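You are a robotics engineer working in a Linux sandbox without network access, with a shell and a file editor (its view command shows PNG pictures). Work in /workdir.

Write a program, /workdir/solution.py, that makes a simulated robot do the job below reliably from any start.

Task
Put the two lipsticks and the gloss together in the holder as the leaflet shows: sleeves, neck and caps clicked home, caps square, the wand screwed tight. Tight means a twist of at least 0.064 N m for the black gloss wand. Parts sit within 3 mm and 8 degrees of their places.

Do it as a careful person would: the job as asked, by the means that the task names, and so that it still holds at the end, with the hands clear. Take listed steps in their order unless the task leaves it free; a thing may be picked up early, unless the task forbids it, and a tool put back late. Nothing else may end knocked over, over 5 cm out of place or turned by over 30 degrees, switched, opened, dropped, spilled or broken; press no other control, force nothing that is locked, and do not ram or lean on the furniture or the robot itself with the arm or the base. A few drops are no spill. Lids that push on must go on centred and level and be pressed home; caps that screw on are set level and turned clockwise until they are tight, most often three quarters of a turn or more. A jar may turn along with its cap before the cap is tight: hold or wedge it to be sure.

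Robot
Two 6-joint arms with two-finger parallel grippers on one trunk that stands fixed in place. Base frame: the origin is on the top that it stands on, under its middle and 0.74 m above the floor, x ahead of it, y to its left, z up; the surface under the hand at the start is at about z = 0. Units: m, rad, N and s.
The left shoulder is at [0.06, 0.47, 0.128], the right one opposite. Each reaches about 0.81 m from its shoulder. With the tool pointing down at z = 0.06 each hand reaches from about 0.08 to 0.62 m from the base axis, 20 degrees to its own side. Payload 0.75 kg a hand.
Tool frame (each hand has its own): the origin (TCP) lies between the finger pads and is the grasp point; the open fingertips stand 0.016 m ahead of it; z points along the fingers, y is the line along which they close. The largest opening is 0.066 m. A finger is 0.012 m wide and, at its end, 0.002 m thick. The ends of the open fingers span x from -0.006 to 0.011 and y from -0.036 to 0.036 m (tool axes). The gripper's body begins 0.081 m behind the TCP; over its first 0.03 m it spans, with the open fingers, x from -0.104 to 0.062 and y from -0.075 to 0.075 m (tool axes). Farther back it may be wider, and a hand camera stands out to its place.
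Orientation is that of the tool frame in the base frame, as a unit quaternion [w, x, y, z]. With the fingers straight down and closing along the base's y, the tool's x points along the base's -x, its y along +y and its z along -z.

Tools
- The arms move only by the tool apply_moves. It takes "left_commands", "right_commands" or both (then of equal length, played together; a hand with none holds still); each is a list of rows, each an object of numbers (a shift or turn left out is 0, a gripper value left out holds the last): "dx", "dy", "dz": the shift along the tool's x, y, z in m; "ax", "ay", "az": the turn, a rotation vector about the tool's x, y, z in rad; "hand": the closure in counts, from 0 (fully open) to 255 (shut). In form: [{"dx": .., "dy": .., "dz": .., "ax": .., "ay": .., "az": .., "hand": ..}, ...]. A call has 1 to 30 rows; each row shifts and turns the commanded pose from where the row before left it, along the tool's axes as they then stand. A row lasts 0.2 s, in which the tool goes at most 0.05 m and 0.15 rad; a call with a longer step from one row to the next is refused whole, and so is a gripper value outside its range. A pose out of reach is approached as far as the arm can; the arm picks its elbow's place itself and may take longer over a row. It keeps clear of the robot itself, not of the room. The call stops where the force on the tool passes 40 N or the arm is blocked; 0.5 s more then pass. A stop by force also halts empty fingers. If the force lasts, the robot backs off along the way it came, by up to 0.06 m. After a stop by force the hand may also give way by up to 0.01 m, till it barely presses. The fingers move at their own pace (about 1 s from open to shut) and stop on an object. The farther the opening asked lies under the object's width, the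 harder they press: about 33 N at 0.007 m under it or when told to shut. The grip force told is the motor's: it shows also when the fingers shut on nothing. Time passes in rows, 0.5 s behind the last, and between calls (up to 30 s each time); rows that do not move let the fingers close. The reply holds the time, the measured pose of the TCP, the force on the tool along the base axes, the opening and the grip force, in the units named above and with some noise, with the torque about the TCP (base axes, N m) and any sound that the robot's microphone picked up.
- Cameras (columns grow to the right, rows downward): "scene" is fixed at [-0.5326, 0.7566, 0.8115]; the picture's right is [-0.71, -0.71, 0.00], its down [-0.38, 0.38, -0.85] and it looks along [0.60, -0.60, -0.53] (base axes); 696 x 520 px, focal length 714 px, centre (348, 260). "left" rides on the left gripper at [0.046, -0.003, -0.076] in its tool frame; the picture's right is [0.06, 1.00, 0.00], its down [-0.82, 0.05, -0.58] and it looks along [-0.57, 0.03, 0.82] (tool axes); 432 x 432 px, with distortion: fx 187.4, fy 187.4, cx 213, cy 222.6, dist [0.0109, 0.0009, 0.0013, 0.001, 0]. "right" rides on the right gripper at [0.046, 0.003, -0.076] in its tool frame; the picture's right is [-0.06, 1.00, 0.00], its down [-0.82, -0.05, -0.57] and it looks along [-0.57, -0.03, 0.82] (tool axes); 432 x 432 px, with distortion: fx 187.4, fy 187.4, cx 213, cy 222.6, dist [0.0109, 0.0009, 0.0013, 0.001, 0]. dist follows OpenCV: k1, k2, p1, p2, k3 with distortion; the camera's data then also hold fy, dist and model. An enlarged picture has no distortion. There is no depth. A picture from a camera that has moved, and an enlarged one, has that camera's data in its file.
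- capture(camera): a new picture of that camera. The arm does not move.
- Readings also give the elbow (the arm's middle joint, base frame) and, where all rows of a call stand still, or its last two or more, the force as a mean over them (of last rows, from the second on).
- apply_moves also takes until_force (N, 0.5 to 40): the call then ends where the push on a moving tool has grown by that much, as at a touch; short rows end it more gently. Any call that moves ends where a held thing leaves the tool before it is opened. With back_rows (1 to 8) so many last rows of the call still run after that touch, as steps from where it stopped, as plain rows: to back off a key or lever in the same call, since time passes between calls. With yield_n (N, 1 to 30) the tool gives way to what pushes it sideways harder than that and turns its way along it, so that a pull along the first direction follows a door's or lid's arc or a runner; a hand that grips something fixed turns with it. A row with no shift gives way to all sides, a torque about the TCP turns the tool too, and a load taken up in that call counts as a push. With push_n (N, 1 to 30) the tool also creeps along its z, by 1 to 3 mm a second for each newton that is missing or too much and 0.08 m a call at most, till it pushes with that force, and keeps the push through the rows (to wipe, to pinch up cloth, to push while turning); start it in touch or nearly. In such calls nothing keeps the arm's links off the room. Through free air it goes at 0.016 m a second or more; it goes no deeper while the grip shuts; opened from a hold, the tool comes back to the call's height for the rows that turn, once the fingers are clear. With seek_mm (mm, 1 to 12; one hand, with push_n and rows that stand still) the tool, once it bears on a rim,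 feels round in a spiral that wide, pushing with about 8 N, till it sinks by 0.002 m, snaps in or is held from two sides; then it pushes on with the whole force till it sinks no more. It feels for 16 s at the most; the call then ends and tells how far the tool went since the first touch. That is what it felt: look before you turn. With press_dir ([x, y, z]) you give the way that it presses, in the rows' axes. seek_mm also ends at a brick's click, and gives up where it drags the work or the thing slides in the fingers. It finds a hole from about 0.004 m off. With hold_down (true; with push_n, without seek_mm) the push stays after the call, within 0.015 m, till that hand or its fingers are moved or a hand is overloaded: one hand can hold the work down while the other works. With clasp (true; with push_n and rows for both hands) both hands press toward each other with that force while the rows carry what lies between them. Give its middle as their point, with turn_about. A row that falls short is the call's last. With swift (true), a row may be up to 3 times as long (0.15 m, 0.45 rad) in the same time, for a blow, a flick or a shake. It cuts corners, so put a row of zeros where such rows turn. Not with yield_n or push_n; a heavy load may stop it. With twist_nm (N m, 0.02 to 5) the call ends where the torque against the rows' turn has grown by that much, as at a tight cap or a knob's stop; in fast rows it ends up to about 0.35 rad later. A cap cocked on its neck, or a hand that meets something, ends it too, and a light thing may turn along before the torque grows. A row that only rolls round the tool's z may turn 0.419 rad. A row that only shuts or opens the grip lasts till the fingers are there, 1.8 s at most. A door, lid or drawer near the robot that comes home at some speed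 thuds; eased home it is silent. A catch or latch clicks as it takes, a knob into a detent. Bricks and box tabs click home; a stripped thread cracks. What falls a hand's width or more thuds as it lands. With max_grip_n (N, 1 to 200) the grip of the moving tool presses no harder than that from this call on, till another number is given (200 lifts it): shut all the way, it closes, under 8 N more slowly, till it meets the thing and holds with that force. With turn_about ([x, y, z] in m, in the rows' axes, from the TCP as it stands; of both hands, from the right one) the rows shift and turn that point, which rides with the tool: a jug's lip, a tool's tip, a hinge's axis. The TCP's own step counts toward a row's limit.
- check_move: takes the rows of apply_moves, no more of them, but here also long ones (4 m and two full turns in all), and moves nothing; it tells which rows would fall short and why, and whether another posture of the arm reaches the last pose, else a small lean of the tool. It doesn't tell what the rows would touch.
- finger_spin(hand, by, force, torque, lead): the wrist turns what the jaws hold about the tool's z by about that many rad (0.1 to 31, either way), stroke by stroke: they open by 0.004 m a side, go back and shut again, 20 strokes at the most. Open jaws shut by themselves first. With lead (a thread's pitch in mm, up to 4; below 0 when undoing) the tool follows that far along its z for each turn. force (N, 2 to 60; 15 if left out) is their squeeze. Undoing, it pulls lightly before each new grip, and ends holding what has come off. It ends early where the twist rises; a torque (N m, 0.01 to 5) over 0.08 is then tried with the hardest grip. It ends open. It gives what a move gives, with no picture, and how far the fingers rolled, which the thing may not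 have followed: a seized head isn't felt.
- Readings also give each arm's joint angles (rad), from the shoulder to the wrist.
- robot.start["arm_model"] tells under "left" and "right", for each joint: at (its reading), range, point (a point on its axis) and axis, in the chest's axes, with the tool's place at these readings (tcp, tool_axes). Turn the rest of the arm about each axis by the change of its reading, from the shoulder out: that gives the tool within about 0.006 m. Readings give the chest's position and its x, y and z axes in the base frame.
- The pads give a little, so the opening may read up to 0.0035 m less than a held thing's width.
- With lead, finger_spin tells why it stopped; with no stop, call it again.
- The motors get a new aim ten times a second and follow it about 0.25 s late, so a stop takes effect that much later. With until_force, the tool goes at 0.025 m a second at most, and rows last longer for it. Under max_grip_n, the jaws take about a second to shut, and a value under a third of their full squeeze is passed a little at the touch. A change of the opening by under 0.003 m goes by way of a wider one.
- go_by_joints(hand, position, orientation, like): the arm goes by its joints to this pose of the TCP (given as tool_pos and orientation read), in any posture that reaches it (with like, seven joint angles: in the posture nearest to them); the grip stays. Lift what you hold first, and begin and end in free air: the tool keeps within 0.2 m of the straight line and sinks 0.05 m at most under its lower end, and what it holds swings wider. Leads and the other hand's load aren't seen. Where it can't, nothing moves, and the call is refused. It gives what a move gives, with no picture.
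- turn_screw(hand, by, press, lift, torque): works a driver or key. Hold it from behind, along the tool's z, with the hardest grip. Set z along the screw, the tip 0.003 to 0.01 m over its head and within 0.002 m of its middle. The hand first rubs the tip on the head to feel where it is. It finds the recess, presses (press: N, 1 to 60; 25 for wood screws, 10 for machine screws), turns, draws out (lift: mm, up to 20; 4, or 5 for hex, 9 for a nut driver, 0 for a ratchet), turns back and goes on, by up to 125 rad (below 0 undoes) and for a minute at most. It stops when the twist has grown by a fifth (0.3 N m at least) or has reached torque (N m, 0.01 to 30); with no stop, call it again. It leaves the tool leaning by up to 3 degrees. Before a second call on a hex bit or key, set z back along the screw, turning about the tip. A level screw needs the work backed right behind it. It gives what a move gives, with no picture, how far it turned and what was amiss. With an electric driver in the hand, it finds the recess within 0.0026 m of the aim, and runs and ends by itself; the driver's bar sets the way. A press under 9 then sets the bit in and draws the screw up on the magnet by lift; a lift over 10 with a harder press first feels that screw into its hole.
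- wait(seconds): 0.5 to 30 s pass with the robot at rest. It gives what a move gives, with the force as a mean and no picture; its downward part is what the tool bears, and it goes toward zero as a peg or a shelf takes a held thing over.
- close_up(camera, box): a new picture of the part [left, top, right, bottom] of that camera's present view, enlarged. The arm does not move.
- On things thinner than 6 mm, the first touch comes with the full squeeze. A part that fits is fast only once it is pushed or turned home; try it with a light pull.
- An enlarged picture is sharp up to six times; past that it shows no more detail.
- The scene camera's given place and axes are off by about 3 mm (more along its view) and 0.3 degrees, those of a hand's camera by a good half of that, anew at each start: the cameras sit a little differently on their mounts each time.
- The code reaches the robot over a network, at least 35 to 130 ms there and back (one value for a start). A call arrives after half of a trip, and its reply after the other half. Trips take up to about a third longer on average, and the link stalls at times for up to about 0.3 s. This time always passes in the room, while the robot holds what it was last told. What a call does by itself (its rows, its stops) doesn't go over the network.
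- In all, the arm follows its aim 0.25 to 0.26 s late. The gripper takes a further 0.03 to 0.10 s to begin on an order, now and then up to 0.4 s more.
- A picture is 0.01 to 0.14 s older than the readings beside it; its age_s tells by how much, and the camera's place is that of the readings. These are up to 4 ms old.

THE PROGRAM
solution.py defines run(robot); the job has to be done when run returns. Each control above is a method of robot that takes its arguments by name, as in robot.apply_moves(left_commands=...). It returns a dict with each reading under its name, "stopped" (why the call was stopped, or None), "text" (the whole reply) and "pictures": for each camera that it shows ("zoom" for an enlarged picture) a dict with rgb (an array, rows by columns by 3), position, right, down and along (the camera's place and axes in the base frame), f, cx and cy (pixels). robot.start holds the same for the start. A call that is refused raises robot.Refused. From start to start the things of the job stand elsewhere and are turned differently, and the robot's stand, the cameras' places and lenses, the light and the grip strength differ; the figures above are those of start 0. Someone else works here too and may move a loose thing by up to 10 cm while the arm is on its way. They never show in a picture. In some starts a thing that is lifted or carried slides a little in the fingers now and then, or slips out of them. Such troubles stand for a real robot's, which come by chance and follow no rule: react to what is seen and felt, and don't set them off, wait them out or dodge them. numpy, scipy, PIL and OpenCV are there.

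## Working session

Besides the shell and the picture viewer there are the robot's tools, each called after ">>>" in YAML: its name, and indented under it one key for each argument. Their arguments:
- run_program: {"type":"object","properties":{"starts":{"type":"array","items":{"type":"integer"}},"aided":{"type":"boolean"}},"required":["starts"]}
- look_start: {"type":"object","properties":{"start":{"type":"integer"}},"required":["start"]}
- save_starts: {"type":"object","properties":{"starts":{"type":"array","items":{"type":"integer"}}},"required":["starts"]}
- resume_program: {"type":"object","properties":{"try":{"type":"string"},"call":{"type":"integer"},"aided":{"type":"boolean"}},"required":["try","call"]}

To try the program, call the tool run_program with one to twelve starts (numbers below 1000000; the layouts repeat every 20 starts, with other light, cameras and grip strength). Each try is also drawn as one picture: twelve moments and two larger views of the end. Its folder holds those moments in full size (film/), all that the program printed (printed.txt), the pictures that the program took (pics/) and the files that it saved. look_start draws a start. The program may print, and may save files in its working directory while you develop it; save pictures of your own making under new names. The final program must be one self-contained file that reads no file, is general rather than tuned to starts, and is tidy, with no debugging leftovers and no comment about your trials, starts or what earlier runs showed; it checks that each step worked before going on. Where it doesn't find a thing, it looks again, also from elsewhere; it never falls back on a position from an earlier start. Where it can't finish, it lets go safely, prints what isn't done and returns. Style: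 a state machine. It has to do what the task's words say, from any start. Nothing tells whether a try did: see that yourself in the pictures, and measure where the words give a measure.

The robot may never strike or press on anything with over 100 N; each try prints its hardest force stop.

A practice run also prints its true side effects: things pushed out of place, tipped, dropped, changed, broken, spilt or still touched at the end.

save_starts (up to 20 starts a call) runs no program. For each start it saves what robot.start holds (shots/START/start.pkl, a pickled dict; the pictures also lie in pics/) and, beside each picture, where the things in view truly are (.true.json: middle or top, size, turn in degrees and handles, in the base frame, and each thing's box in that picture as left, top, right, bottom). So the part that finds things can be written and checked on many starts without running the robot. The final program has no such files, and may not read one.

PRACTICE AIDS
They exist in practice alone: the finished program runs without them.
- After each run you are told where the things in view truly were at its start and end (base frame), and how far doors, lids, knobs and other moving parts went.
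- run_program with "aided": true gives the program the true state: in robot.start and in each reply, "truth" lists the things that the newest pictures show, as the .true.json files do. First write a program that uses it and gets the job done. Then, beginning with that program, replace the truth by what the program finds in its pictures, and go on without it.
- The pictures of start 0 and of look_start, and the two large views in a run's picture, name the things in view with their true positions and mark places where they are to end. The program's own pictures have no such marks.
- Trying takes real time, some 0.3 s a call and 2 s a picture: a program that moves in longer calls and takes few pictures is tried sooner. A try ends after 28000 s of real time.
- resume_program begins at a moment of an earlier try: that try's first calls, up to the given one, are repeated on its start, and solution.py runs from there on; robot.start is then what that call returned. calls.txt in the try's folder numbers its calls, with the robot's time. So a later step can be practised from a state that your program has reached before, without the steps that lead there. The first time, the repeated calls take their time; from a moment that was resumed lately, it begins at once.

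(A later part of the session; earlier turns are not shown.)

>>> run_program:
  starts: [301,307,300,306,316,312]
  aided: true

```text
start 301: the program ran to its end; ended at 699 s after 559 calls; force stops 0; side effects: none; picture: runs/038_start301/film.png
truly, at the start (base frame, m): garnet lipstick case middle [0.384, -0.122, 0.02], turned 41.0 degrees; garnet lipstick bullet middle [0.398, 0.02, 0.026], turned 17.0 degrees; petal lipstick case middle [0.367, -0.074, 0.02], turned 85.0 degrees; petal lipstick bullet middle [0.131, -0.061, 0.018], turned 179.0 degrees; coral gloss tube middle [0.131, -0.28, 0.01], turned 12.0 degrees; gold twist sleeve middle [0.242, 0.225, 0.024], turned -130.0 degrees; garnet lipstick cap middle [0.439, 0.064, 0.026], turned 46.0 degrees; silver twist sleeve middle [0.145, -0.123, 0.008], turned -90.0 degrees; petal lipstick cap middle [0.221, 0.018, 0.034], turned -160.0 degrees; white wiper neck middle [0.321, -0.368, 0.011], turned 6.0 degrees; black gloss wand middle [0.38, -0.275, 0.06], turned 90.0 degrees; steel lipstick holder middle [0.29, -0.06, 0.019], turned -90.0 degrees; green work board middle [0.3, -0.06, 0.035], turned -90.0 degrees; lip set leaflet middle [0.565, -0.06, 0.133], turned -90.0 degrees; white wash cloth middle [0.255, -0.492, 0.019]
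truly, at the end (base frame, m): garnet lipstick case middle [0.29, -0.001, 0.03], turned 0.0 degrees; garnet lipstick bullet middle [0.29, -0.001, 0.07], turned 61.0 degrees; petal lipstick case middle [0.29, -0.059, 0.03], turned 0.0 degrees; coral gloss tube middle [0.29, -0.118, 0.051], turned -91.0 degrees; gold twist sleeve middle [0.29, -0.001, 0.048], turned -82.0 degrees; garnet lipstick cap middle [0.29, -0.001, 0.068], turned 180.0 degrees; petal lipstick cap middle [0.29, -0.059, 0.068], turned 90.0 degrees; black gloss wand middle [0.29, -0.118, 0.078], turned -29.0 degrees; white wash cloth middle [0.255, -0.492, 0.019]
Interrupted: a pose is out of reach
Interrupted: a pose is out of reach
The set is together.

start 307: the program ran to its end; ended at 962 s after 703 calls; force stops 0; side effects: none; picture: runs/038_start307/film.png
truly, at the start (base frame, m): garnet lipstick case middle [0.058, 0.113, 0.012], turned 101.0 degrees; garnet lipstick bullet middle [0.413, -0.034, 0.026], turned 68.0 degrees; petal lipstick case middle [0.208, 0.284, 0.011], turned -30.0 degrees; petal lipstick bullet middle [0.336, -0.129, 0.026], turned 134.0 degrees; coral gloss tube middle [0.376, -0.057, 0.041], turned -11.0 degrees; gold twist sleeve middle [0.122, 0.081, 0.024], turned -146.0 degrees; garnet lipstick cap middle [0.134, -0.06, 0.011], turned 91.0 degrees; silver twist sleeve middle [0.223, -0.112, 0.032], turned 9.0 degrees; petal lipstick cap middle [0.188, 0.179, 0.034], turned 160.0 degrees; white wiper neck middle [0.404, 0.014, 0.019], turned 113.0 degrees; black gloss wand middle [0.38, -0.225, 0.06], turned 90.0 degrees; steel lipstick holder middle [0.29, -0.01, 0.019], turned -90.0 degrees; green work board middle [0.3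, -0.01, 0.035], turned -90.0 degrees; lip set leaflet middle [0.543, -0.011, 0.133], turned -87.0 degrees; white wash cloth middle [0.255, -0.442, 0.019]
truly, at the end (base frame, m): garnet lipstick case middle [0.29, 0.048, 0.03], turned 180.0 degrees; garnet lipstick bullet middle [0.29, 0.048, 0.07], turned 19.0 degrees; petal lipstick case middle [0.29, -0.01, 0.03], turned 0.0 degrees; coral gloss tube middle [0.29, -0.068, 0.051], turned -92.0 degrees; garnet lipstick cap middle [0.29, 0.048, 0.068], turned 0.0 degrees; petal lipstick cap middle [0.29, -0.01, 0.068], turned -90.0 degrees; white wiper neck middle [0.29, -0.068, 0.087], turned -24.0 degrees; black gloss wand middle [0.29, -0.068, 0.078], turned -30.0 degrees; white wash cloth middle [0.255, -0.442, 0.019]; lilac tray middle [0.39, -0.705, 0.018], turned -90.0 degrees
The set is together.

start 300: the program ran to its end; ended at 638 s after 520 calls; force stops 0; side effects: none; picture: runs/038_start300/film.png
truly, at the start (base frame, m): garnet lipstick case middle [0.395, 0.019, 0.02], turned -33.0 degrees; garnet lipstick bullet middle [0.441, -0.069, 0.006], turned 90.0 degrees; petal lipstick case middle [0.112, 0.07, 0.012], turned 87.0 degrees; petal lipstick bullet middle [0.191, 0.038, 0.026], turned -68.0 degrees; coral gloss tube middle [0.396, -0.298, 0.033], turned -126.0 degrees; gold twist sleeve middle [0.268, 0.229, 0.032], turned 100.0 degrees; garnet lipstick cap middle [0.322, 0.275, 0.026], turned 13.0 degrees; silver twist sleeve middle [0.125, 0.006, 0.024], turned 162.0 degrees; petal lipstick cap middle [0.158, 0.239, 0.026], turned 1.0 degrees; white wiper neck middle [0.218, -0.058, 0.019], turned -131.0 degrees; black gloss wand middle [0.38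, -0.225, 0.06], turned 90.0 degrees; steel lipstick holder middle [0.29, -0.01, 0.019], turned -90.0 degrees; green work board middle [0.3, -0.01, 0.035], turned -90.0 degrees; lip set leaflet middle [0.559, 0.019, 0.133], turned -90.0 degrees; white wash cloth middle [0.255, -0.442, 0.019]
truly, at the end (base frame, m): garnet lipstick case middle [0.29, 0.048, 0.03], turned 0.0 degrees; garnet lipstick bullet middle [0.29, 0.048, 0.07], turned -101.0 degrees; petal lipstick case middle [0.29, -0.01, 0.03], turned 90.0 degrees; coral gloss tube middle [0.29, -0.068, 0.051], turned 178.0 degrees; gold twist sleeve middle [0.29, 0.048, 0.048], turned 143.0 degrees; garnet lipstick cap middle [0.29, 0.048, 0.068], turned 90.0 degrees; petal lipstick cap middle [0.29, -0.01, 0.068], turned 90.0 degrees; white wiper neck middle [0.29, -0.068, 0.087], turned 33.0 degrees; black gloss wand middle [0.29, -0.068, 0.078], turned -77.0 degrees; white wash cloth middle [0.255, -0.442, 0.019]; lilac tray middle [0.39, -0.705, 0.018], turned -90.0 degrees; lip set leaflet middle [0.559, 0.019, 0.133], turned -90.0 degrees
The set is together.

start 306: the program ran to its end; ended at 894 s after 703 calls; force stops 2, the hardest at 44 N; side effects: none; picture: runs/038_start306/film.png
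truly, at the start (base frame, m): garnet lipstick case middle [0.136, 0.241, 0.012], turned 149.0 degrees; garnet lipstick bullet middle [0.221, -0.073, 0.026], turned 5.0 degrees; petal lipstick case middle [0.257, 0.251, 0.02], turned 151.0 degrees; petal lipstick bullet middle [0.201, -0.217, 0.026], turned 14.0 degrees; coral gloss tube middle [0.389, -0.135, 0.041], turned -56.0 degrees; gold twist sleeve middle [0.151, 0.153, 0.024], turned -82.0 degrees; garnet lipstick cap middle [0.381, -0.095, 0.034], turned -62.0 degrees; silver twist sleeve middle [0.194, 0.038, 0.032], turned 160.0 degrees; petal lipstick cap middle [0.109, 0.191, 0.026], turned 15.0 degrees; white wiper neck middle [0.455, -0.216, 0.008], turned 59.0 degrees; black gloss wand middle [0.38, -0.225, 0.06], turned 90.0 degrees; steel lipstick holder middle [0.29, -0.01, 0.019], turned -90.0 degrees; green work board middle [0.3, -0.01, 0.035], turned -90.0 degrees; lip set leaflet middle [0.536, 0.007, 0.133], turned -89.0 degrees; white wash cloth middle [0.255, -0.442, 0.019]
truly, at the end (base frame, m): garnet lipstick case middle [0.29, 0.048, 0.03], turned -180.0 degrees; garnet lipstick bullet middle [0.29, 0.048, 0.07], turned 133.0 degrees; petal lipstick case middle [0.29, -0.01, 0.03], turned 180.0 degrees; coral gloss tube middle [0.29, -0.068, 0.051], turned -92.0 degrees; garnet lipstick cap middle [0.29, 0.048, 0.068], turned 1.0 degrees; silver twist sleeve middle [0.29, -0.01, 0.048], turned 92.0 degrees; petal lipstick cap middle [0.29, -0.01, 0.068], turned 90.0 degrees; white wiper neck middle [0.29, -0.068, 0.087], turned 136.0 degrees; black gloss wand middle [0.29, -0.068, 0.078], turned -23.0 degrees; white wash cloth middle [0.255, -0.442, 0.019]; lip set leaflet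 middle [0.541, 0.012, 0.133], turned -88.0 degrees
Interrupted: stopped in row 1 (right hand): the force on the tool passed its limit at 44 N (the readings are from after the stop); the commanded pose is now the measured one
Interrupted: stopped in row 1 (right hand): the force on the tool passed its limit at 40 N (the readings are from after the stop); the commanded pose is now the measured one
The set is together.

start 316: the program ran to its end; ended at 655 s after 558 calls; force stops 0; side effects: none; picture: runs/038_start316/film.png
truly, at the start (base frame, m): garnet lipstick case middle [0.431, -0.124, 0.02], turned -155.0 degrees; garnet lipstick bullet middle [0.195, -0.243, 0.018], turned 131.0 degrees; petal lipstick case middle [0.428, -0.007, 0.02], turned -37.0 degrees; petal lipstick bullet middle [0.363, -0.345, 0.018], turned 95.0 degrees; coral gloss tube middle [0.316, -0.255, 0.041], turned -143.0 degrees; garnet lipstick cap middle [0.247, -0.123, 0.034], turned -136.0 degrees; silver twist sleeve middle [0.493, 0.047, 0.024], turned -100.0 degrees; petal lipstick cap middle [0.12, -0.007, 0.026], turned 169.0 degrees; white wiper neck middle [0.162, 0.044, 0.008], turned -143.0 degrees; black gloss wand middle [0.43, -0.275, 0.06], turned 90.0 degrees; steel lipstick holder middle [0.34, -0.06, 0.019], turned -90.0 degrees; green work board middle [0.35, -0.06, 0.035], turned -90.0 degrees; lip set leaflet middle [0.615, -0.06, 0.133], turned -90.0 degrees; white wash cloth middle [0.305, -0.492, 0.019]
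truly, at the end (base frame, m): garnet lipstick case middle [0.34, -0.002, 0.03], turned -180.0 degrees; petal lipstick case middle [0.34, -0.06, 0.03], turned -90.0 degrees; coral gloss tube middle [0.34, -0.118, 0.051], turned 178.0 degrees; garnet lipstick cap middle [0.34, -0.002, 0.068], turned 180.0 degrees; silver twist sleeve middle [0.34, -0.06, 0.048], turned -100.0 degrees; petal lipstick cap middle [0.34, -0.06, 0.068], turned 90.0 degrees; black gloss wand middle [0.34, -0.118, 0.078], turned -17.0 degrees; white wash cloth middle [0.305, -0.492, 0.019]; lilac tray middle [0.44, -0.755, 0.018], turned -90.0 degrees
The set is together.

start 312: the program ran to its end; ended at 821 s after 592 calls; force stops 0; side effects: none; picture: runs/038_start312/film.png
truly, at the start (base frame, m): garnet lipstick case middle [0.161, -0.11, 0.011], turned -66.0 degrees; garnet lipstick bullet middle [0.362, -0.08, 0.026], turned -10.0 degrees; petal lipstick case middle [0.374, -0.008, 0.02], turned -29.0 degrees; petal lipstick bullet middle [0.187, 0.07, 0.026], turned -175.0 degrees; coral gloss tube middle [0.152, -0.223, 0.033], turned -18.0 degrees; gold twist sleeve middle [0.281, 0.272, 0.024], turned -73.0 degrees; garnet lipstick cap middle [0.207, 0.033, 0.034], turned -151.0 degrees; silver twist sleeve middle [0.152, -0.06, 0.008], turned 90.0 degrees; petal lipstick cap middle [0.406, 0.158, 0.034], turned -127.0 degrees; white wiper neck middle [0.126, -0.12, 0.011], turned -114.0 degrees; black gloss wand middle [0.38, -0.225, 0.06], turned 90.0 degrees; steel lipstick holder middle [0.29, -0.01, 0.019], turned -90.0 degrees; green work board middle [0.3, -0.01, 0.035], turned -90.0 degrees; lip set leaflet middle [0.543, -0.045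, 0.133], turned -93.0 degrees; white wash cloth middle [0.255, -0.442, 0.019]
truly, at the end (base frame, m): garnet lipstick case middle [0.29, 0.048, 0.03], turned 90.0 degrees; garnet lipstick bullet middle [0.29, 0.048, 0.07], turned -56.0 degrees; petal lipstick case middle [0.29, -0.01, 0.03], turned -90.0 degrees; coral gloss tube middle [0.29, -0.068, 0.051], turned -91.0 degrees; gold twist sleeve middle [0.29, 0.048, 0.048], turned -43.0 degrees; garnet lipstick cap middle [0.29, 0.048, 0.068], turned -89.0 degrees; petal lipstick cap middle [0.29, -0.01, 0.068], turned -90.0 degrees; black gloss wand middle [0.29, -0.067, 0.079], turned 108.0 degrees; white wash cloth middle [0.255, -0.442, 0.019]; lip set leaflet middle [0.543, -0.045, 0.133], turned -93.0 degrees
Interrupted: a pose is out of reach
Interrupted: stopped in row 4 (right hand): the held thing left the tool; the commanded pose is now the measured one
The wiper neck has come loose.
Not done: gloss wand.
```

```bash
cd /workdir; for s in 301 307 300 306 316 312; do echo == $s; grep -E "^END|stopped: s|<<<|recover|withdraw|lift_off|survey|inspect|calls" runs/038_start$s/trace.txt | cut -c1-200; done
```

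```text
== 301
[2 t6] survey garnet case
   #71 apply_moves stopped: stopped in row 5 (right hand): it sank and bears again, or is held from two sides; the commanded pose is now the measured one heard: None
[100 t148] inspect gloss tube
[104 t159] inspect gloss tube
[109 t179] recover gloss tube
[118 t196] recover gloss tube
     refind True score 0.42 shift [ 3.  -1.4 -0.3] [ 146.5 -125.1    7.9] tilt 90 | true tilt 90 err [ 2.5 -0.8 -0.1] <<< agree [ 0  0 80]
[297 t416] inspect garnet cap
     refind True score 0.58 shift [ 1.  -4.1  0. ] [439.6  57.9  25.6] tilt 0 | true tilt 0 err [ 0.9 -3.2 -0.4] <<< yaw err -2 true -44.0 agree [55  0  0]
   #546 apply_moves stopped: stopped in row 3 (right hand): the torque grew by the amount asked; the commanded pose is now the measured one heard: None
END garnet case [-0.2  0.8 -0. ] 0 0.0
END petal case [-0.3  0.8 -0. ] 0 0.0
END gloss tube [-0.3 -0.2 -0. ] 0 -91.0
END gold sleeve [-0.2  0.8  0. ] 0 -82.0
END silver sleeve [-0.3  0.8  0. ] 0 -14.0
END garnet bullet [-0.2  0.8  0. ] 0 61.0
END petal bullet [-0.3 -0.2  0. ] 0 114.0
END garnet cap [-0.2  0.8  0.5] 0 180.0
END petal cap [-0.3  0.8  0.5] 0 90.0
END wiper neck [-0.3 -0.2  0. ] 0 -96.0
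END gloss wand [-0.3 -0.2 -4. ] 0 -29.0
calls 559 cpu 76.195272567
== 307
[3 t8] survey garnet case
[77 t128] inspect petal case
     refind True score 0.61 shift [ 3.8 -5.6  0.1] [207.6 276.7  11.1] tilt 90 | true tilt 90 err [ 3.7 -6.   0.1] <<< agree [0 0 0]
[81 t139] inspect petal case
     refind True score 0.38 shift [ 3.  -6.3 -0. ] [206.8 276.   11.1] tilt 90 | true tilt 90 err [ 2.9 -6.7  0.1] <<< agree [5 0 0]
[84 t142] inspect petal case
     refind True score 0.54 shift [ 3.   0.6 -0.1] [206.8 282.9  11. ] tilt 90 | true tilt 90 err [3.  0.3 0. ] <<< agree [15  0  0]
     refind True score 0.61 shift [ 3.2 -4.4 -0. ] [206.9 278.   11. ] tilt 90 | true tilt 90 err [ 3.2 -4.6  0. ] <<< agree [ 0  0 98]
[292 t390] inspect garnet cap
[298 t408] inspect garnet cap
[304 t424] inspect garnet cap
[334 t488] lift_off garnet cap
[348 t515] lift_off garnet cap
     refind False score 0.31 shift [ 3.1 -8.   0. ] [378.8 160.1  19. ] tilt 90 | true tilt 90 err [  2.2 -10.    0. ] <<< agree [0 0 0]
[397 t596] survey garnet cap
     refind True score 0.39 shift [ 1.3 -5.4  0.1] [377.7 164.1  19.1] tilt 90 | true tilt 90 err [ 1.1 -6.1  0.1] <<< agree [ 0  0 20]
   #690 apply_moves stopped: stopped in row 3 (right hand): the torque grew by the amount asked; the commanded pose is now the measured one heard: None
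END garnet case [-0.  0. -0.] 0 180.0
END petal case [-0.  0. -0.] 0 0.0
END gloss tube [-0.1  0.  -0. ] 0 -92.0
END gold sleeve [-0.  0.  0.] 0 -71.0
END silver sleeve [-0.  0.  0.] 0 -52.0
END garnet bullet [-0.  0.  0.] 0 19.0
END petal bullet [-0.  1.  0.] 0 94.0
END garnet cap [-0.   0.   0.5] 0 0.0
END petal cap [-0.   0.   0.5] 0 -90.0
END wiper neck [-0.1  0.   0. ] 0 -24.0
END gloss wand [-0.1  0.  -4. ] 0 -30.0
calls 703 cpu 125.022892633
== 300
[2 t7] survey garnet case
   #122 apply_moves stopped: stopped in row 5 (right hand): it sank and bears again, or is held from two sides; the commanded pose is now the measured one heard: None
   #507 apply_moves stopped: stopped in row 6 (right hand): the torque grew by the amount asked; the commanded pose is now the measured one heard: None
END garnet case [ 0.   0.1 -0. ] 0 0.0
END petal case [ 0.   0.1 -0. ] 0 90.0
END gloss tube [ 0.   0.1 -0. ] 0 178.0
END gold sleeve [0.  0.1 0. ] 0 143.0
END silver sleeve [0.  0.1 0. ] 0 90.0
END garnet bullet [0.  0.1 0. ] 0 -101.0
END petal bullet [1.  0.1 0. ] 0 -127.0
END garnet cap [0.  0.1 0.5] 0 90.0
END petal cap [0.  0.1 0.5] 0 90.0
END wiper neck [0.  0.1 0. ] 0 33.0
END gloss wand [ 0.   0.1 -4. ] 0 -77.0
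calls 520 cpu 75.605398059
== 306
[2 t7] survey garnet case
   #121 apply_moves stopped: stopped in row 5 (right hand): it sank and bears again, or is held from two sides; the commanded pose is now the measured one heard: None
     held [292.9  55.  121.7] tilt 3 | true tilt 1 err [ 1.8  5.6 -4.3] <<< yaw err -0 true 0.0
[327 t407] inspect wiper neck
     refind False score 0.28 shift [ 5.4 -6.   0.1] [ 462.5 -223.2    9. ] tilt 90 | true tilt 105 err [ 5.4 -6.8  1. ] <<< agree [0 0 0]
     [ 462.5 -223.2    9. ] tilt 90 | true tilt 105 err [ 5.4 -6.8  1. ] <<< margin 17
[334 t426] survey wiper neck
[380 t481] inspect wiper neck
     refind True score 0.23 shift [ 0.5 -3.2 -0.1] [ 458.7 -219.9    8.9] tilt 90 | true tilt 105 err [ 1.7 -3.1  0.9] <<< agree [ 0  0 70]
     held [295.4 -66.8 106.2] tilt 1 | true tilt 20 err [-4.2 -0.6  6.2] <<<
   #414 apply_moves stopped: stopped in row 1 (right hand): the force on the tool passed its limit at 44 N (the readings are from after the stop); the commanded pose is now the measured one heard: Non
[414 t552] recover wiper neck
     held [290.2 -69.2  99.7] tilt 1 | true tilt 73 err [ 6.6 -2.9 -3.3] <<<
   #438 apply_moves stopped: stopped in row 1 (right hand): the force on the tool passed its limit at 40 N (the readings are from after the stop); the commanded pose is now the measured one heard: Non
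[438 t576] recover wiper neck
     held [289.8 -69.1  99.2] tilt 1 | true tilt 76 err [ 4.3  5.2 -5.8] <<<
     refind False score 0.07 shift [-0.2 -0.9  9.6] [292.7 -69.2  96.6] tilt 0 | true tilt 105 err [86.3 45.8 80.6] <<< agree [ 0 66 38] [40 90  0]
[468 t600] survey wiper neck
[514 t662] inspect wiper neck
[520 t686] inspect wiper neck
     refind True score 0.39 shift [-3.7 -0.2 -0.3] [ 201.  -115.5   16.9] tilt 90 | true tilt 105 err [-5.4 -0.5  0.9] <<< agree [42 28 80]
     held [291.1 -68.5 107.8] tilt 1 | true tilt 16 err [-0.5  0.9  5.8] <<<
   #543 apply_moves stopped: stopped in row 5 (right hand): it sank and bears again, or is held from two sides; the commanded pose is now the measured one heard: snap
     refind True score 0.50 shift [-0.4  0.2 -2.4] [ 380.8 -226.8   57.6] tilt 1 | true tilt 0 err [ 1.   1.1 -2.4] <<< agree [50  0 73]
     held [293.5 -68.  154.5] tilt 1 | true tilt 1 err [ 0.8 -0.5 -2.5] <<<
   #687 apply_moves stopped: stopped in row 3 (right hand): the torque grew by the amount asked; the commanded pose is now the measured one heard: None
END garnet case [-0.2 -0.  -0. ] 0 -180.0
END petal case [-0.3 -0.  -0. ] 0 180.0
END gloss tube [-0.3 -0.  -0. ] 0 -92.0
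END gold sleeve [-0.2 -0.   0. ] 0 -18.0
END silver sleeve [-0.3 -0.   0. ] 0 92.0
END garnet bullet [-0.2 -0.   0. ] 0 133.0
END petal bullet [-0.3 -1.   0. ] 0 -28.0
END garnet cap [-0.2 -0.   0.5] 0 1.0
END petal cap [-0.3 -0.   0.5] 0 90.0
END wiper neck [-0.3 -0.   0. ] 0 136.0
END gloss wand [-0.3 -0.  -4. ] 0 -23.0
calls 703 cpu 116.389447269
== 316
[2 t7] survey garnet case
     petal cap [ 242.6 -122.3   33.6] tilt 0 | true tilt 0 err [ 126.8 -116.1    7.6] <<< yaw err -35 true -11.0 margin 18  
   #89 apply_moves stopped: stopped in row 5 (right hand): it sank and bears again, or is held from two sides; the commanded pose is now the measured one heard: None
[242 t290] survey garnet cap
     wiper neck [158.3  45.   10.7] tilt 112 | true tilt 105 err [0.1 0.2 2.7] <<< margin 48  
     held [ 245.2 -120.9   37.8] tilt 0 | true tilt 14 err [ 1.3 -1.5  1.8] <<<
   #545 apply_moves stopped: stopped in row 3 (right hand): the torque grew by the amount asked; the commanded pose is now the measured one heard: None
END garnet case [-0.2  0.  -0. ] 0 -180.0
END petal case [-0.2  0.  -0. ] 0 -90.0
END gloss tube [-0.3  0.  -0. ] 0 178.0
END gold sleeve [-0.2  0.   0. ] 0 -36.0
END silver sleeve [-0.2  0.   0. ] 0 -100.0
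END garnet bullet [-0.2  0.   0. ] 0 83.0
END petal bullet [0.8 1.  0. ] 0 86.0
END garnet cap [-0.2  0.   0.5] 0 180.0
END petal cap [-0.2  0.   0.5] 0 90.0
END wiper neck [-0.3  0.   0. ] 0 134.0
END gloss wand [-0.3  0.  -4. ] 0 -17.0
calls 558 cpu 92.973340839
== 312
[2 t6] survey garnet case
[46 t61] inspect garnet case
     refind False score -0.14 shift [-4.5 11.2 -0.1] [158.3 -98.2  11. ] tilt 90 | true tilt 90 err [ 3.4 70.2 -0. ] <<< agree [ 5  0 86]
[54 t110] survey garnet case
[100 t172] inspect garnet case
   #155 apply_moves stopped: stopped in row 5 (right hand): it sank and bears again, or is held from two sides; the commanded pose is now the measured one heard: None
     refind True score 0.49 shift [ 3.6  0.5 -0.3] [157.1 -59.6   7.8] tilt 90 | true tilt 90 err [ 2.8 -0.  -0.2] <<< agree [0 0 0]
[220 t369] recover silver sleeve
     held [291.8  -9.  125.4] tilt 0 | true tilt 0 err [-0.6  0.3  2.4] <<< yaw err -0 true 0.0
   #381 apply_moves stopped: stopped in row 5 (left hand): it sank and bears again, or is held from two sides; the commanded pose is now the measured one heard: snap
[387 t576] inspect wiper neck
   #547 apply_moves stopped: stopped in row 4 (right hand): the held thing left the tool; the commanded pose is now the measured one heard: None
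[547 t756] recover gloss wand
[554 t769] withdraw gloss wand
END garnet case [-0.2  0.  -0. ] 0 90.0
END petal case [-0.2  0.  -0. ] 0 -90.0
END gloss tube [-0.3  0.  -0. ] 0 -91.0
END gold sleeve [-0.2  0.   0. ] 0 -43.0
END silver sleeve [-0.2  0.   0. ] 0 177.0
END garnet bullet [-0.2  0.   0. ] 0 -56.0
END petal bullet [0.8 0.  0. ] 0 -123.0
END garnet cap [-0.2  0.   0.5] 0 -89.0
END petal cap [-0.2  0.   0.5] 0 -90.0
END wiper neck [-0.3  1.   1. ] 0 -136.0
END gloss wand [-0.3  1.  -3. ] 0 108.0
calls 592 cpu 110.998104169
```

```bash
cd /workdir; awk '/inspect wiper neck/{f=1} f' runs/038_start312/trace.txt | cut -c1-220
```

```text
[387 t576] inspect wiper neck
        travel 32 [-1.5 -0.3 -0.4] [ 0.3 -0.   0.1]
        travel 19 [-1.7  1.  -1.3] [0.  0.3 0.1]
     refind True score 0.45 shift [ 1.  -0.4 -0.1] [ 129.2 -120.3   10.9] tilt 0 | true tilt 0 err [ 0.6 -0.8 -0.1] agree [0 0 0]
     [ 128.2 -119.9   11. ] tilt 0 | true tilt 0 err [-0.4 -0.4  0. ] margin 29
[393 t589] choose wiper neck
     pick right c0.0 pad [ 128.2 -119.9   18.5] hd 75 tilt 0 roll -0 op 24 cpu 0
[393 t589] approach wiper neck
        travel 16 [ 0.1 -1.5  0.8] [-0. -0. -0.]
     refind True score 0.53 shift [ 0.1 -0.4 -0. ] [ 128.3 -120.3   11. ] tilt 0 | true tilt 0 err [-0.3 -0.8 -0. ] agree [ 0  0 96]
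     this way by 3
[397 t596] grasp wiper neck
        settle 1 [-0.  -1.2 -1.8] [-0.3 -0.1  0.1]
        settle 1 [-0.3 -0.7 -0.6] [-0.1  0.2  0.1]
        move 5 [0.7 1.7 0.1] [0.2 0.1 0.2]
        settle 1 [ 0.8  1.  -0.2] [-0.  -0.1  0.2]
        settle 1 [ 0.7 -0.   0.2] [ 0.2 -0.2 -0.2]
        move 3 [-0.3 -1.2 -0.4] [-0.4  0.1 -0. ]
     width 11.6
[404 t604] bring wiper neck
        travel 13 [ 0.9 -0.6 -0.1] [ 0.1 -0.2 -0.2]
     to right c0.0 pad [291.8 -67.5  95.2] hd 10 tilt 2 roll 0 op 20 | hold d[-0.6  0.   0.6] r[ 0.   1.5 -0. ]
     held [295.  -68.2 106.5] tilt 1 | true tilt 0 err [-0.4 -0.9  0.5]
[408 t608] insert wiper neck
        move 2 [-0.   0.3  1.1] [0.2 0.1 0. ]
        settle 1 [ 0.2 -1.1 -1. ] [-0.1 -0.1 -0.1]
        settle 1 [-0.4  0.3  0.6] [ 0.1  0.  -0.1]
        settle 1 [-0.3  0.7  1.4] [ 0.1  0.  -0.1]
         level 10.5 [ 0.1  1.2 11.8] [-0.9, -0.5, 1.7]
         level 6.0 [0.1 0.7 7.5] [2.4, 3.2, 5.2]
         level 1.5 [0.1 1.3 2.5] [0.3, 2.6, 5.8]
   #416 apply_moves stopped: None heard: snap
         level -3.0 [ 0.1  0.7 -0.4] [3.2, 4.0, 11.1]
[416 t616] press wiper neck
[416 t616] check wiper neck
        move 3 [ 0.3 -0.5  0.5] [-0.  -0.  -0.2]
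     refind True score 0.46 shift [ 0.1 -0.   0.2] [292.9 -67.4  87.2] tilt 0 | true tilt 0 err [ 0.4 -0.1  0.2] agree [ 0 83 94] [84 87  0]
[422 t619] advance wiper neck
[422 t619] choose gloss wand
     pick right c0.0 pad [ 382.2 -224.4   89. ] hd 36 tilt 0 roll -0 op 31 cpu 0
[422 t619] approach gloss wand
        travel 9 [0.4 1.3 2.5] [ 0.2 -0.2 -0.2]
     refind True score 0.56 shift [ 0.6  0.  -1. ] [ 383.  -224.3   59. ] tilt 0 | true tilt 0 err [ 0.3 -0.1 -1. ] agree [45  0 95]
[426 t624] grasp gloss wand
        settle 1 [ 0.5 -0.2 -0.2] [ 0.2  0.  -0.2]
        move 7 [-0.2 -1.  -0.9] [-0.5  0.1  0.1]
        settle 1 [-0.  -0.1 -1.1] [-0.2  0.1  0.1]
        settle 1 [ 0.2 -0.1  0.2] [ 0.1 -0.1  0. ]
         out 4.5 [-1.  -0.7  3.7] [1.6, 0.9, -6.5]
         out 9.0 [-0.9 -0.9  8.5] [-0.1, -0.5, -8.1]
         out 13.5 [-1.3 -0.9 10.4] [-2.6, -2.1, -6.8]
         out 18.0 [-1.4 -0.2 18.3] [1.7, 1.3, -6.6]
         out 22.5 [-0.3 -0.6 22.2] [-2.6, -1.5, -6.3]
         out 27.0 [-0.4  0.  26.6] [0.0, -0.4, -7.0]
         out 31.5 [-0.6 -0.2 31.1] [1.8, 1.0, -5.7]
         out 36.0 [-0.2  0.3 34.4] [-1.4, -0.7, -8.3]
         out 40.5 [-0.5 -0.1 39.4] [-0.9, -0.6, -7.4]
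         out 45.0 [-0.9 -0.1 43.6] [-0.8, -0.1, -6.9]
         out 49.5 [-0.2 -1.1 48.2] [-3.0, -1.6, -7.4]
         out 54.0 [-0.4  0.1 52.8] [0.6, -0.9, -7.0]
         out 58.5 [-0.3  0.2 57.4] [-0.4, 1.1, -7.4]
         out 63.0 [-0.6 -0.5 61.4] [-0.7, -0.5, -8.3]
         out 67.5 [-1.4  0.2 64.4] [-1.3, -2.4, -7.4]
         out 72.0 [-1.2 -0.4 71.2] [-1.3, 0.2, -7.4]
         out 76.5 [-0.5 -0.2 75.4] [-6.8, -5.7, -5.6]
     width 17.2
[448 t644] bring gloss wand
        travel 10 [-0.2 -0.6 -0.9] [0.1 0.1 0.1]
     to right c0.0 pad [292.9 -67.3 111.7] hd 10 tilt -0 roll -0 op 27 | hold d[-0.2  0.   0.5] r[-0.  -0.2  0. ]
     held [293.2 -68.2 152.7] tilt 0 | true tilt 0 err [-0.2 -0.8 -0.3]
[452 t647] insert gloss wand
        move 2 [-0.1  0.6  0.4] [ 0.2 -0.2  0. ]
        settle 1 [-0.5 -0.3  0.1] [-0.1  0.1  0.1]
         level 61.5 [ 0.2  0.1 62.8] [5.6, 10.8, 4.7]
         level 57.0 [ 0.4  1.5 58.9] [5.8, 9.5, 5.5]
         level 52.5 [-0.5  0.6 52.4] [-2.1, -2.1, 0.7]
         level 48.0 [ 0.1  0.9 49.9] [5.7, 9.2, 5.5]
         level 43.5 [-0.1  0.7 45. ] [1.1, 1.8, 3.4]
         level 39.0 [-0.   0.3 39.4] [1.7, 2.9, 5.0]
         level 34.5 [ 0.1  0.9 35.8] [2.4, 2.8, 5.1]
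         level 30.0 [ 0.6  1.4 31. ] [2.1, 2.0, 5.6]
[462 t656] feed gloss wand
         level 23.5 [ 0.5  1.6 27.2] [3.3, 4.7, 4.7]
         level 19.0 [ 0.3  0.7 20.4] [2.7, 3.0, 5.3]
         level 14.5 [ 0.8  1.7 16.6] [2.2, 2.0, 5.3]
         level 10.0 [ 0.6  1.1 11.7] [1.0, 3.1, 5.0]
         level 5.5 [1.  1.5 7.1] [2.1, 2.8, 5.0]
         level 1.0 [0.5 0.9 2.3] [1.7, 3.2, 5.0]
[469 t662] check gloss wand
        move 5 [0.3 0.4 1.4] [ 0.1  0.1 -0.1]
     refind True score 0.72 shift [ 0.  -0.   0.2] [293.1 -67.2  82.2] tilt 1 | true tilt 0 err [0.6 0.1 0.2] agree [  0  88 100] [84 88  0]
     thread wand [-0.3  0.   0. ] t0 y64.0 neck [-0.3  0.   0. ] t0 y180.0 diff 244
[475 t666] screw gloss wand
        travel 15 [-1.8 -1.8  1.9] [-0.2 -0.1 -0.2]
        settle 1 [ 1.2  0.3 -1.2] [ 0.2 -0.1 -0. ]
        settle 1 [-0.7  0.1 -0.9] [-0.1  0.1 -0. ]
        move 7 [ 0.4  1.2 -0.1] [-0.1  0.   0.1]
        settle 1 [-0.9 -0.1 -0.2] [0.  0.1 0.1]
       stroke 1 {} True [-1.4  0.   0.5]
        settle 1 [-1.1  0.  -0.2] [-0.1  0.2 -0.1]
        settle 1 [-0.7 -0.2 -0.5] [0.  0.1 0.4]
        settle 1 [-0.3  0.2 -0.5] [ 0.1  0.  -0.1]
       stroke 2 {} True [0.2 0.  0.3]
       stroke 3 {} True [0.9 0.3 0.7]
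       stroke 4 {} True [1.4 0.4 1.2]
        settle 1 [-0.4 -0.3  1. ] [ 0.   0.1 -0.1]
        settle 1 [-0.1  0.3  0.6] [ 0.2 -0.1  0.1]
        settle 1 [-0.3  0.3 -0.5] [0.1 0.2 0.1]
       stroke 5 {} True [ 0.4 -0.1 -0.2]
       stroke 6 {} True [ 0.1 -0.9 -0.2]
       stroke 7 {} True [ 0.1 -0.7  0.1]
       stroke 8 {} True [-0.6 -0.5  0.6]
       stroke 9 {} True [-1.1 -0.4  0.8]
        settle 1 [ 0.5  0.1 -0.5] [0.1 0.  0.1]
       stroke 10 {} True [ 0.2  0.  -0.2]
       stroke 11 {} True [ 0.7 -0.3  0.3]
   #547 apply_moves stopped: stopped in row 4 (right hand): the held thing left the tool; the commanded pose is now the measured one heard: None
[547 t756] recover gloss wand
        move 5 [ 0.2 -0.9 -4.5] [-0.5  0.2  0. ]
[550 t761] choose gloss wand
[550 t761] screw gloss wand
        travel 24 [ 1.1 -0.9 -0.9] [-0.1  0.2 -0.7]
   #554 apply_moves stopped: None heard: pop
        move 7 [1.7 4.5 9.1] [ 1.2 -1.   0.3]
     thread wand [ 4.7  5.  -3. ] t13 y24.0 neck [5.7 7.  1. ] t13 y141.0 diff 243
[554 t769] withdraw gloss wand
        move 4 [-0.8 -3.  -5.1] [-0.8  0.5  0.2]
[557 t772] choose gloss wand
[557 t772] screw gloss wand
        travel 22 [-1.5  0.1 -2.2] [-0.2  0.3  0.5]
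        settle 1 [ 0.1 -0.9 -1.6] [-0.2  0.1  0.2]
        settle 1 [ 0.2 -0.8 -0.2] [-0.2  0.1 -0.4]
        move 7 [-0.1 -1.4 -4.2] [-0.7  0.3  0. ]
        settle 1 [ 0. -1.  1.] [0. 0. 0.]
        settle 1 [ 0.2 -0.8  0.6] [0. 0. 0.]
        settle 1 [ 0.4 -0.2  0. ] [ 0.1 -0.1  0. ]
       stroke 12 {} True [ 0.7 -0.  -0.1]
       stroke 13 {} True [ 0.5 -0.3 -0.4]
       stroke 14 {'twist_nm': 0.066} True [ 1.1 -0.3 -0.9]
        settle 1 [-0.6 -0.6 -0.5] [-0.1 -0.   0.1]
        settle 1 [-0.4 -0.2 -0.7] [-0.1 -0.  -0.1]
        settle 1 [0.4 0.5 1.2] [ 0.1  0.  -0.1]
       stroke 15 {} True [0.9 0.6 1.4]
        move 5 [-0.2 -0.3 -1. ] [ 0.  -0.   0.2]
     thread wand [-0.3  1.  -3. ] t0 y108.0 neck [-0.3  1.   1. ] t0 y-136.0 diff 244
[590 t815] finish gloss wand
        travel 26 [-1.5 -0.7 -0.6] [-0.   0.  -0.2]
END garnet case [-0.2  0.  -0. ] 0 90.0
END petal case [-0.2  0.  -0. ] 0 -90.0
END gloss tube [-0.3  0.  -0. ] 0 -91.0
END gold sleeve [-0.2  0.   0. ] 0 -43.0
END silver sleeve [-0.2  0.   0. ] 0 177.0
END garnet bullet [-0.2  0.   0. ] 0 -56.0
END petal bullet [0.8 0.  0. ] 0 -123.0
END garnet cap [-0.2  0.   0.5] 0 -89.0
END petal cap [-0.2  0.   0.5] 0 -90.0
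END wiper neck [-0.3  1.   1. ] 0 -136.0
END gloss wand [-0.3  1.  -3. ] 0 108.0
calls 592 cpu 110.998104169
```

```bash
cd /workdir; awk '/choose wiper neck/{f=1} /advance wiper neck/{f=0} f' runs/038_start306/trace.txt | cut -c1-220
```

```text
[327 t407] choose wiper neck
[327 t407] inspect wiper neck
        travel 32 [-0.9 -0.9 -0.5] [0.1 0.  0.1]
        travel 44 [0.7 0.3 0.4] [ 0.3 -0.1 -0.1]
     refind False score 0.28 shift [ 5.4 -6.   0.1] [ 462.5 -223.2    9. ] tilt 90 | true tilt 105 err [ 5.4 -6.8  1. ] <<< agree [0 0 0]
     [ 462.5 -223.2    9. ] tilt 90 | true tilt 105 err [ 5.4 -6.8  1. ] <<< margin 17
[334 t426] survey wiper neck
        travel 12 [-1.  -1.7 -0.7] [-0.5  0.2 -0.3]
        travel 5 [ 0.1  1.6 -1.3] [-0.2  0.1  0.4]
        travel 15 [1.2 0.3 1.4] [ 0.2 -0.1 -0.2]
        travel 7 [ 0.6  1.9 -0.1] [-0.3  0.2 -0.1]
        travel 29 [-1.6 -1.4  0.7] [ 0.2 -0.1  0.2]
        travel 38 [ 1.  -0.6  1.3] [-0.1  0.1 -0.1]
        travel 32 [ 0.7 -0.6 -0.7] [ 0.1 -0.  -0.2]
        travel 5 [-1.3  0.7  1.1] [0.3 0.1 0.4]
        travel 15 [ 0.7  0.1 -0.7] [-0.1 -0.1  0.2]
        travel 6 [ 0.5 -1.1 -1.2] [ 0.2  0.4 -0.3]
        travel 28 [ 0.9  2.3 -0.3] [-0.3 -0.1 -0.3]
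     wiper neck [ 458.2 -216.6    9. ] tilt 90 | true tilt 105 err [ 1.  -0.1  1. ] margin 13 rival 
     gloss wand [ 381.4 -226.5   59.8] tilt 0 | true tilt 1 err [ 1.4  0.6 -0.2] margin 0  socket
     leaflet [145.2  19.1   0. ] board [303.   -9.8  -4.3 293.3  -9.7  -4.2] cpu 17
[380 t481] choose wiper neck
[380 t481] inspect wiper neck
        travel 38 [-0.3 -0.9  2.6] [-0.3 -0.4  0.1]
        travel 13 [-2.1 -0.5 -1.7] [-0.2 -0.   0. ]
     refind True score 0.27 shift [-0.5  0.6 -0. ] [ 457.7 -216.     9. ] tilt 90 | true tilt 105 err [0.6 0.7 1. ] agree [0 0 0]
     [ 458.2 -216.7    9. ] tilt 90 | true tilt 105 err [1.2 0.  1. ] margin 57
[386 t505] choose wiper neck
     pick right c2.2 pad [ 461.4 -223.5    9. ] hd 116 tilt 60 roll 5 op 24 cpu 0
[386 t505] approach wiper neck
        travel 7 [ 0.4 -0.9  0.9] [-0.2 -0.5  0.1]
     refind True score 0.23 shift [ 0.5 -3.2 -0.1] [ 458.7 -219.9    8.9] tilt 90 | true tilt 105 err [ 1.7 -3.1  0.9] <<< agree [ 0  0 70]
     this way by 6
[390 t510] grasp wiper neck
        settle 1 [ 0.4 -0.4  0.1] [ 0.  -0.1  0.4]
        move 7 [0.1 0.3 2.1] [ 0.4 -0.   0.2]
        settle 1 [0.2 0.4 2. ] [0.3 0.2 0.2]
        settle 1 [0.2 0.4 2. ] [ 0.4 -0.1 -0.1]
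        settle 1 [0.3 0.5 1.9] [ 0.2 -0.1 -0.2]
        move 3 [ 0.8 -1.1 -3.5] [-0.5 -0.2 -0.1]
     width 10.6
[397 t517] bring wiper neck
        travel 36 [ 1.5  1.  -0.3] [-0.2  0.1 -0.4]
     to right c2.4 pad [295.  -68.1  94.6] hd -0 tilt -28 roll 0 op 20 | hold d[0.3 0.  0.6] r[0.  1.5 0. ]
     held [295.4 -66.8 106.2] tilt 1 | true tilt 20 err [-4.2 -0.6  6.2] <<<
[402 t526] insert wiper neck
        move 2 [1.5 0.2 2.2] [ 0.1  0.2 -0.2]
        settle 1 [ 0.6 -0.3  1.7] [ 0.4  0.  -0.2]
        settle 1 [0.4 0.7 1.4] [ 0.3 -0.2  0. ]
        settle 1 [-1.3  0.5  0.5] [ 0.1  0.1 -0.2]
         level 6.0 [-2.3  0.6  8.8] [1.8, 3.2, 13.7]
         level 1.5 [-2.4  1.3  7.4] [1.0, 0.1, 17.4]
     seek -1 17 s [-2.8  0.1  1.1] ["right joints allow a turn about the tool's z of: [2.094, -3.84]", 'the right tool went since the first touch: [-0.0004, -0.0016, -0.0062]']
[409 t548] press wiper neck
         press [-2.1 -0.7  1. ] [3.3, 8.5, 21.6]
         press [ 0.  -1.7  0.5] [-2.2, 5.3, 26.4]
         press [ 2.6 -2.9 -0.7] [-0.9, 7.8, 30.9]
         press [ 5.3 -4.  -1.4] [-3.7, 6.3, 36.7]
   #414 apply_moves stopped: stopped in row 1 (right hand): the force on the tool passed its limit at 44 N (the readings are from after the stop); the commanded pose is now the measured one heard: None
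[414 t552] recover wiper neck
         out 4.5 [-0.4 -0.7  1.9] [-1.3, -0.3, -5.8]
         out 9.0 [ 0.8 -1.   5.6] [0.8, -0.1, -5.5]
         out 13.5 [ 1.  -0.6 10. ] [1.6, 1.7, -5.9]
         out 18.0 [ 0.9 -1.1 13.2] [-0.3, 1.1, -6.2]
         out 22.5 [ 1.2 -1.2 17.7] [-0.6, 0.4, -5.7]
         out 27.0 [ 1.3 -1.5 22.1] [-0.2, 0.3, -5.9]
[421 t558] bring wiper neck
        travel 26 [ 2.8 -1.9 -5.8] [-0.4  0.1 -0.2]
     to right c2.3 pad [294.5 -68.7  96. ] hd 160 tilt -27 roll 0 op 20 | hold d[-3.6  0.  -0.2] r[0.  1.2 0. ]
     held [290.2 -69.2  99.7] tilt 1 | true tilt 73 err [ 6.6 -2.9 -3.3] <<<
[425 t564] insert wiper neck
        move 1 [ 0.6 -1.6 -1.8] [-0.5 -0.   0.2]
        settle 1 [1.1 0.2 0.3] [-0.1 -0.1 -0.1]
        settle 1 [ 0.5 -1.  -1.5] [-0.1  0.  -0.2]
        settle 1 [0.5 0.8 1.4] [0.1 0.1 0.2]
         level 10.5 [ 0.1 -1.2  8.7] [1.0, 0.8, 5.4]
         level 6.0 [ 0.2 -0.2  6.8] [0.4, 3.0, 4.8]
         level 1.5 [0.3 0.2 0.9] [-0.1, 2.8, 5.4]
         level -3.0 [1.3 1.1 0.6] [-0.4, 2.2, 11.5]
[433 t572] press wiper neck
         press [-0.7  1.7  0.1] [3.0, 6.0, 19.1]
         press [-5.8  2.6 -0.6] [2.4, 4.4, 23.2]
         press [-9.4  3.1 -1.3] [2.1, 3.6, 29.2]
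         press [-13.    3.5  -2. ] [4.1, 3.6, 34.1]
   #438 apply_moves stopped: stopped in row 1 (right hand): the force on the tool passed its limit at 40 N (the readings are from after the stop); the commanded pose is now the measured one heard: None
[438 t576] recover wiper neck
         out 4.5 [-2.3 -0.1  2.2] [0.3, -1.1, -5.9]
         out 9.0 [-1.7  0.2  6.4] [-0.2, -1.3, -6.5]
         out 13.5 [-1.2  0.6 10.5] [0.6, -0.2, -7.3]
         out 18.0 [-1.6 -0.6 13.6] [4.6, 13.4, -0.4]
         out 22.5 [-1.5 -0.6 18.3] [0.5, -0.4, -5.4]
         out 27.0 [-1.4 -0.6 22.3] [0.3, 0.8, -6.8]
[445 t582] bring wiper neck
        travel 14 [-2.  -0.1 -6. ] [-0.5  0.6 -0.2]
     to right c2.3 pad [294.8 -66.6  98. ] hd -140 tilt -28 roll 0 op 20 | hold d[-1.9 -0.   1.3] r[-0.  -0.6 -0. ]
     held [289.8 -69.1  99.2] tilt 1 | true tilt 76 err [ 4.3  5.2 -5.8] <<<
[449 t585] insert wiper neck
        move 1 [-1.8  0.3 -2.5] [-0.3  0.7  0.3]
        settle 1 [ 0.7 -0.4 -1.6] [-0.1  0.1 -0.3]
        settle 1 [ 0.7 -0.5 -0.6] [-0.2 -0.1 -0. ]
        settle 1 [ 0.7 -0.4 -0.4] [-0.2 -0.1  0.1]
         level 6.0 [ 1.  -0.   6.3] [1.6, 1.0, 5.1]
         level 1.5 [ 0.6 -0.6  1. ] [1.4, 0.0, 5.2]
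         level -3.0 [ 0.6 -0.3 -1. ] [1.0, 1.1, 7.5]
[456 t592] press wiper neck
         press [ 0.5 -0.1 -1.8] [2.3, 3.6, 13.1]
         press [-1.2 -1.5 -1.6] [1.1, 1.0, 14.8]
         press [-2.7 -2.7 -2.2] [1.1, 0.0, 19.9]
         press [-4.2 -2.7 -2. ] [5.3, 8.4, 26.8]
         press [-6.4 -3.2 -2.3] [4.3, 7.6, 32.1]
         press [-8.  -3.5 -2.6] [4.2, 5.2, 37.4]
[462 t596] check wiper neck
        move 3 [-0.4  0.2  0.6] [-0.1 -0.1  0. ]
     refind False score 0.07 shift [-0.2 -0.9  9.6] [292.7 -69.2  96.6] tilt 0 | true tilt 105 err [86.3 45.8 80.6] <<< agree [ 0 66 38] [40 90  0]
[468 t600] survey wiper neck
        travel 39 [-0.5  0.3  0.3] [-0.1  0.   0.3]
        travel 5 [-1.  -1.2  0.5] [ 0.  -0.1 -0.3]
        travel 15 [1.3 0.5 2.1] [ 0.1 -0.2 -0.2]
        travel 7 [ 0.6  0.3 -1.1] [-0.  -0.1  0.2]
        travel 29 [ 0.7 -0.5  0.6] [-0.2  0.2 -0.1]
        travel 38 [-0.7  0.4 -1.1] [-0.1  0.2 -0.2]
        travel 32 [-0.5 -0.1  0.4] [ 0.  -0.2 -0. ]
        travel 5 [-0.7  1.   2.1] [ 0.  -0.2  0.3]
        travel 15 [-0.2  0.  -0.9] [0.  0.1 0.1]
        travel 6 [-0.9 -1.8  0.2] [ 0.1 -0.1 -0.1]
        travel 28 [ 1.4  2.5 -0.2] [-0.1  0.  -0.2]
     wiper neck [ 204.7 -115.2   17. ] tilt 90 | true tilt 105 err [-1.7 -0.2  1. ] margin 23 rival 
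     gloss wand [ 381.  -227.5   60.1] tilt 0 | true tilt 1 err [1.1 0.4 0.1] margin 0  socket
     leaflet [145.   19.1   0. ] board [303.  -10.4  -4.9 293.2 -10.4  -4.8] cpu 18
[514 t662] choose wiper neck
[514 t662] inspect wiper neck
        travel 38 [ 0.3 -0.   0.6] [ 0.1 -0.3  0.4]
        travel 16 [-2.4 -0.5  0.7] [ 0.2 -0.2  0.5]
     refind True score 0.40 shift [ 0.4 -1.6 -0. ] [ 205.1 -116.8   17. ] tilt 90 | true tilt 105 err [-1.3 -1.8  1. ] agree [35  0  0]
     [ 204.7 -115.2   16.9] tilt 90 | true tilt 105 err [-1.7 -0.3  0.9] margin 17
[520 t686] choose wiper neck
[520 t686] inspect wiper neck
        travel 49 [-1.3 -1.8 -0.4] [ 0.2  0.  -0. ]
     refind True score 0.39 shift [-0.1 -0.1  0. ] [ 204.6 -115.3   16.9] tilt 90 | true tilt 105 err [-1.8 -0.4  0.9] agree [35  0  0]
     [ 204.7 -115.2   17.2] tilt 90 | true tilt 105 err [-1.8 -0.3  1.2] margin 34
[524 t699] choose wiper neck
     pick right c1.3 pad [ 197.3 -116.5   17.2] hd 10 tilt 60 roll -1 op 24 cpu 0
[524 t699] approach wiper neck
        travel 10 [ 1.3 -0.3  0.6] [-0.1  0.2 -0. ]
     refind True score 0.39 shift [-3.7 -0.2 -0.3] [ 201.  -115.5   16.9] tilt 90 | true tilt 105 err [-5.4 -0.5  0.9] <<< agree [42 28 80]
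     this way by -12
[528 t704] grasp wiper neck
        settle 1 [ 1.4  0.4 -1.1] [-0.2 -0.1  0.3]
        settle 1 [ 0.2  0.3 -0.2] [-0.1  0.2 -0.1]
        move 7 [-0.2 -0.  -0.6] [ 0.1  0.2 -0.4]
        move 3 [-0.3  1.9  0.7] [0.2 0.1 0.3]
     width 10.7
[533 t710] bring wiper neck
        travel 56 [-0.4  0.4  1.6] [ 0.2 -0.1  0.1]
     to right c2.8 pad [294.  -67.6  95.9] hd -140 tilt -30 roll -0 op 20 | hold d[-1.1 -0.1  0.8] r[-0.1  0.4 -0. ]
     held [291.1 -68.5 107.8] tilt 1 | true tilt 16 err [-0.5  0.9  5.8] <<<
[538 t723] insert wiper neck
        move 2 [-0.9  0.   0.1] [-0.1 -0.1  0.2]
        settle 1 [-0.6  0.   0.3] [ 0.  -0.1 -0.2]
         level 6.0 [1.6 2.  9.2] [-1.1, 0.6, 7.3]
         level 1.5 [2.3 3.5 8.8] [1.7, 2.2, 10.3]
   #543 apply_moves stopped: stopped in row 5 (right hand): it sank and bears again, or is held from two sides; the commanded pose is now the measured one heard: snap
     seek -1 6 s [ 0.9 -0.4  4.6] ["right joints allow a turn about the tool's z of: [5.411, -0.524]", 'the right tool went since the first touch: [-0.0013, -0.0039, -0.0039]', 'heard: snap', 'stops so far: 2, the hardes
[543 t733] press wiper neck
[543 t733] check wiper neck
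        move 3 [-0.8 -0.2 -3.4] [-0.1  0.2  0.1]
     refind True score 0.52 shift [-0.4 -0.2  0.1] [292.5 -68.6  87.1] tilt 0 | true tilt 0 err [-0.1 -0.2  0.1] agree [  0  67 100] [29 87  0]
```

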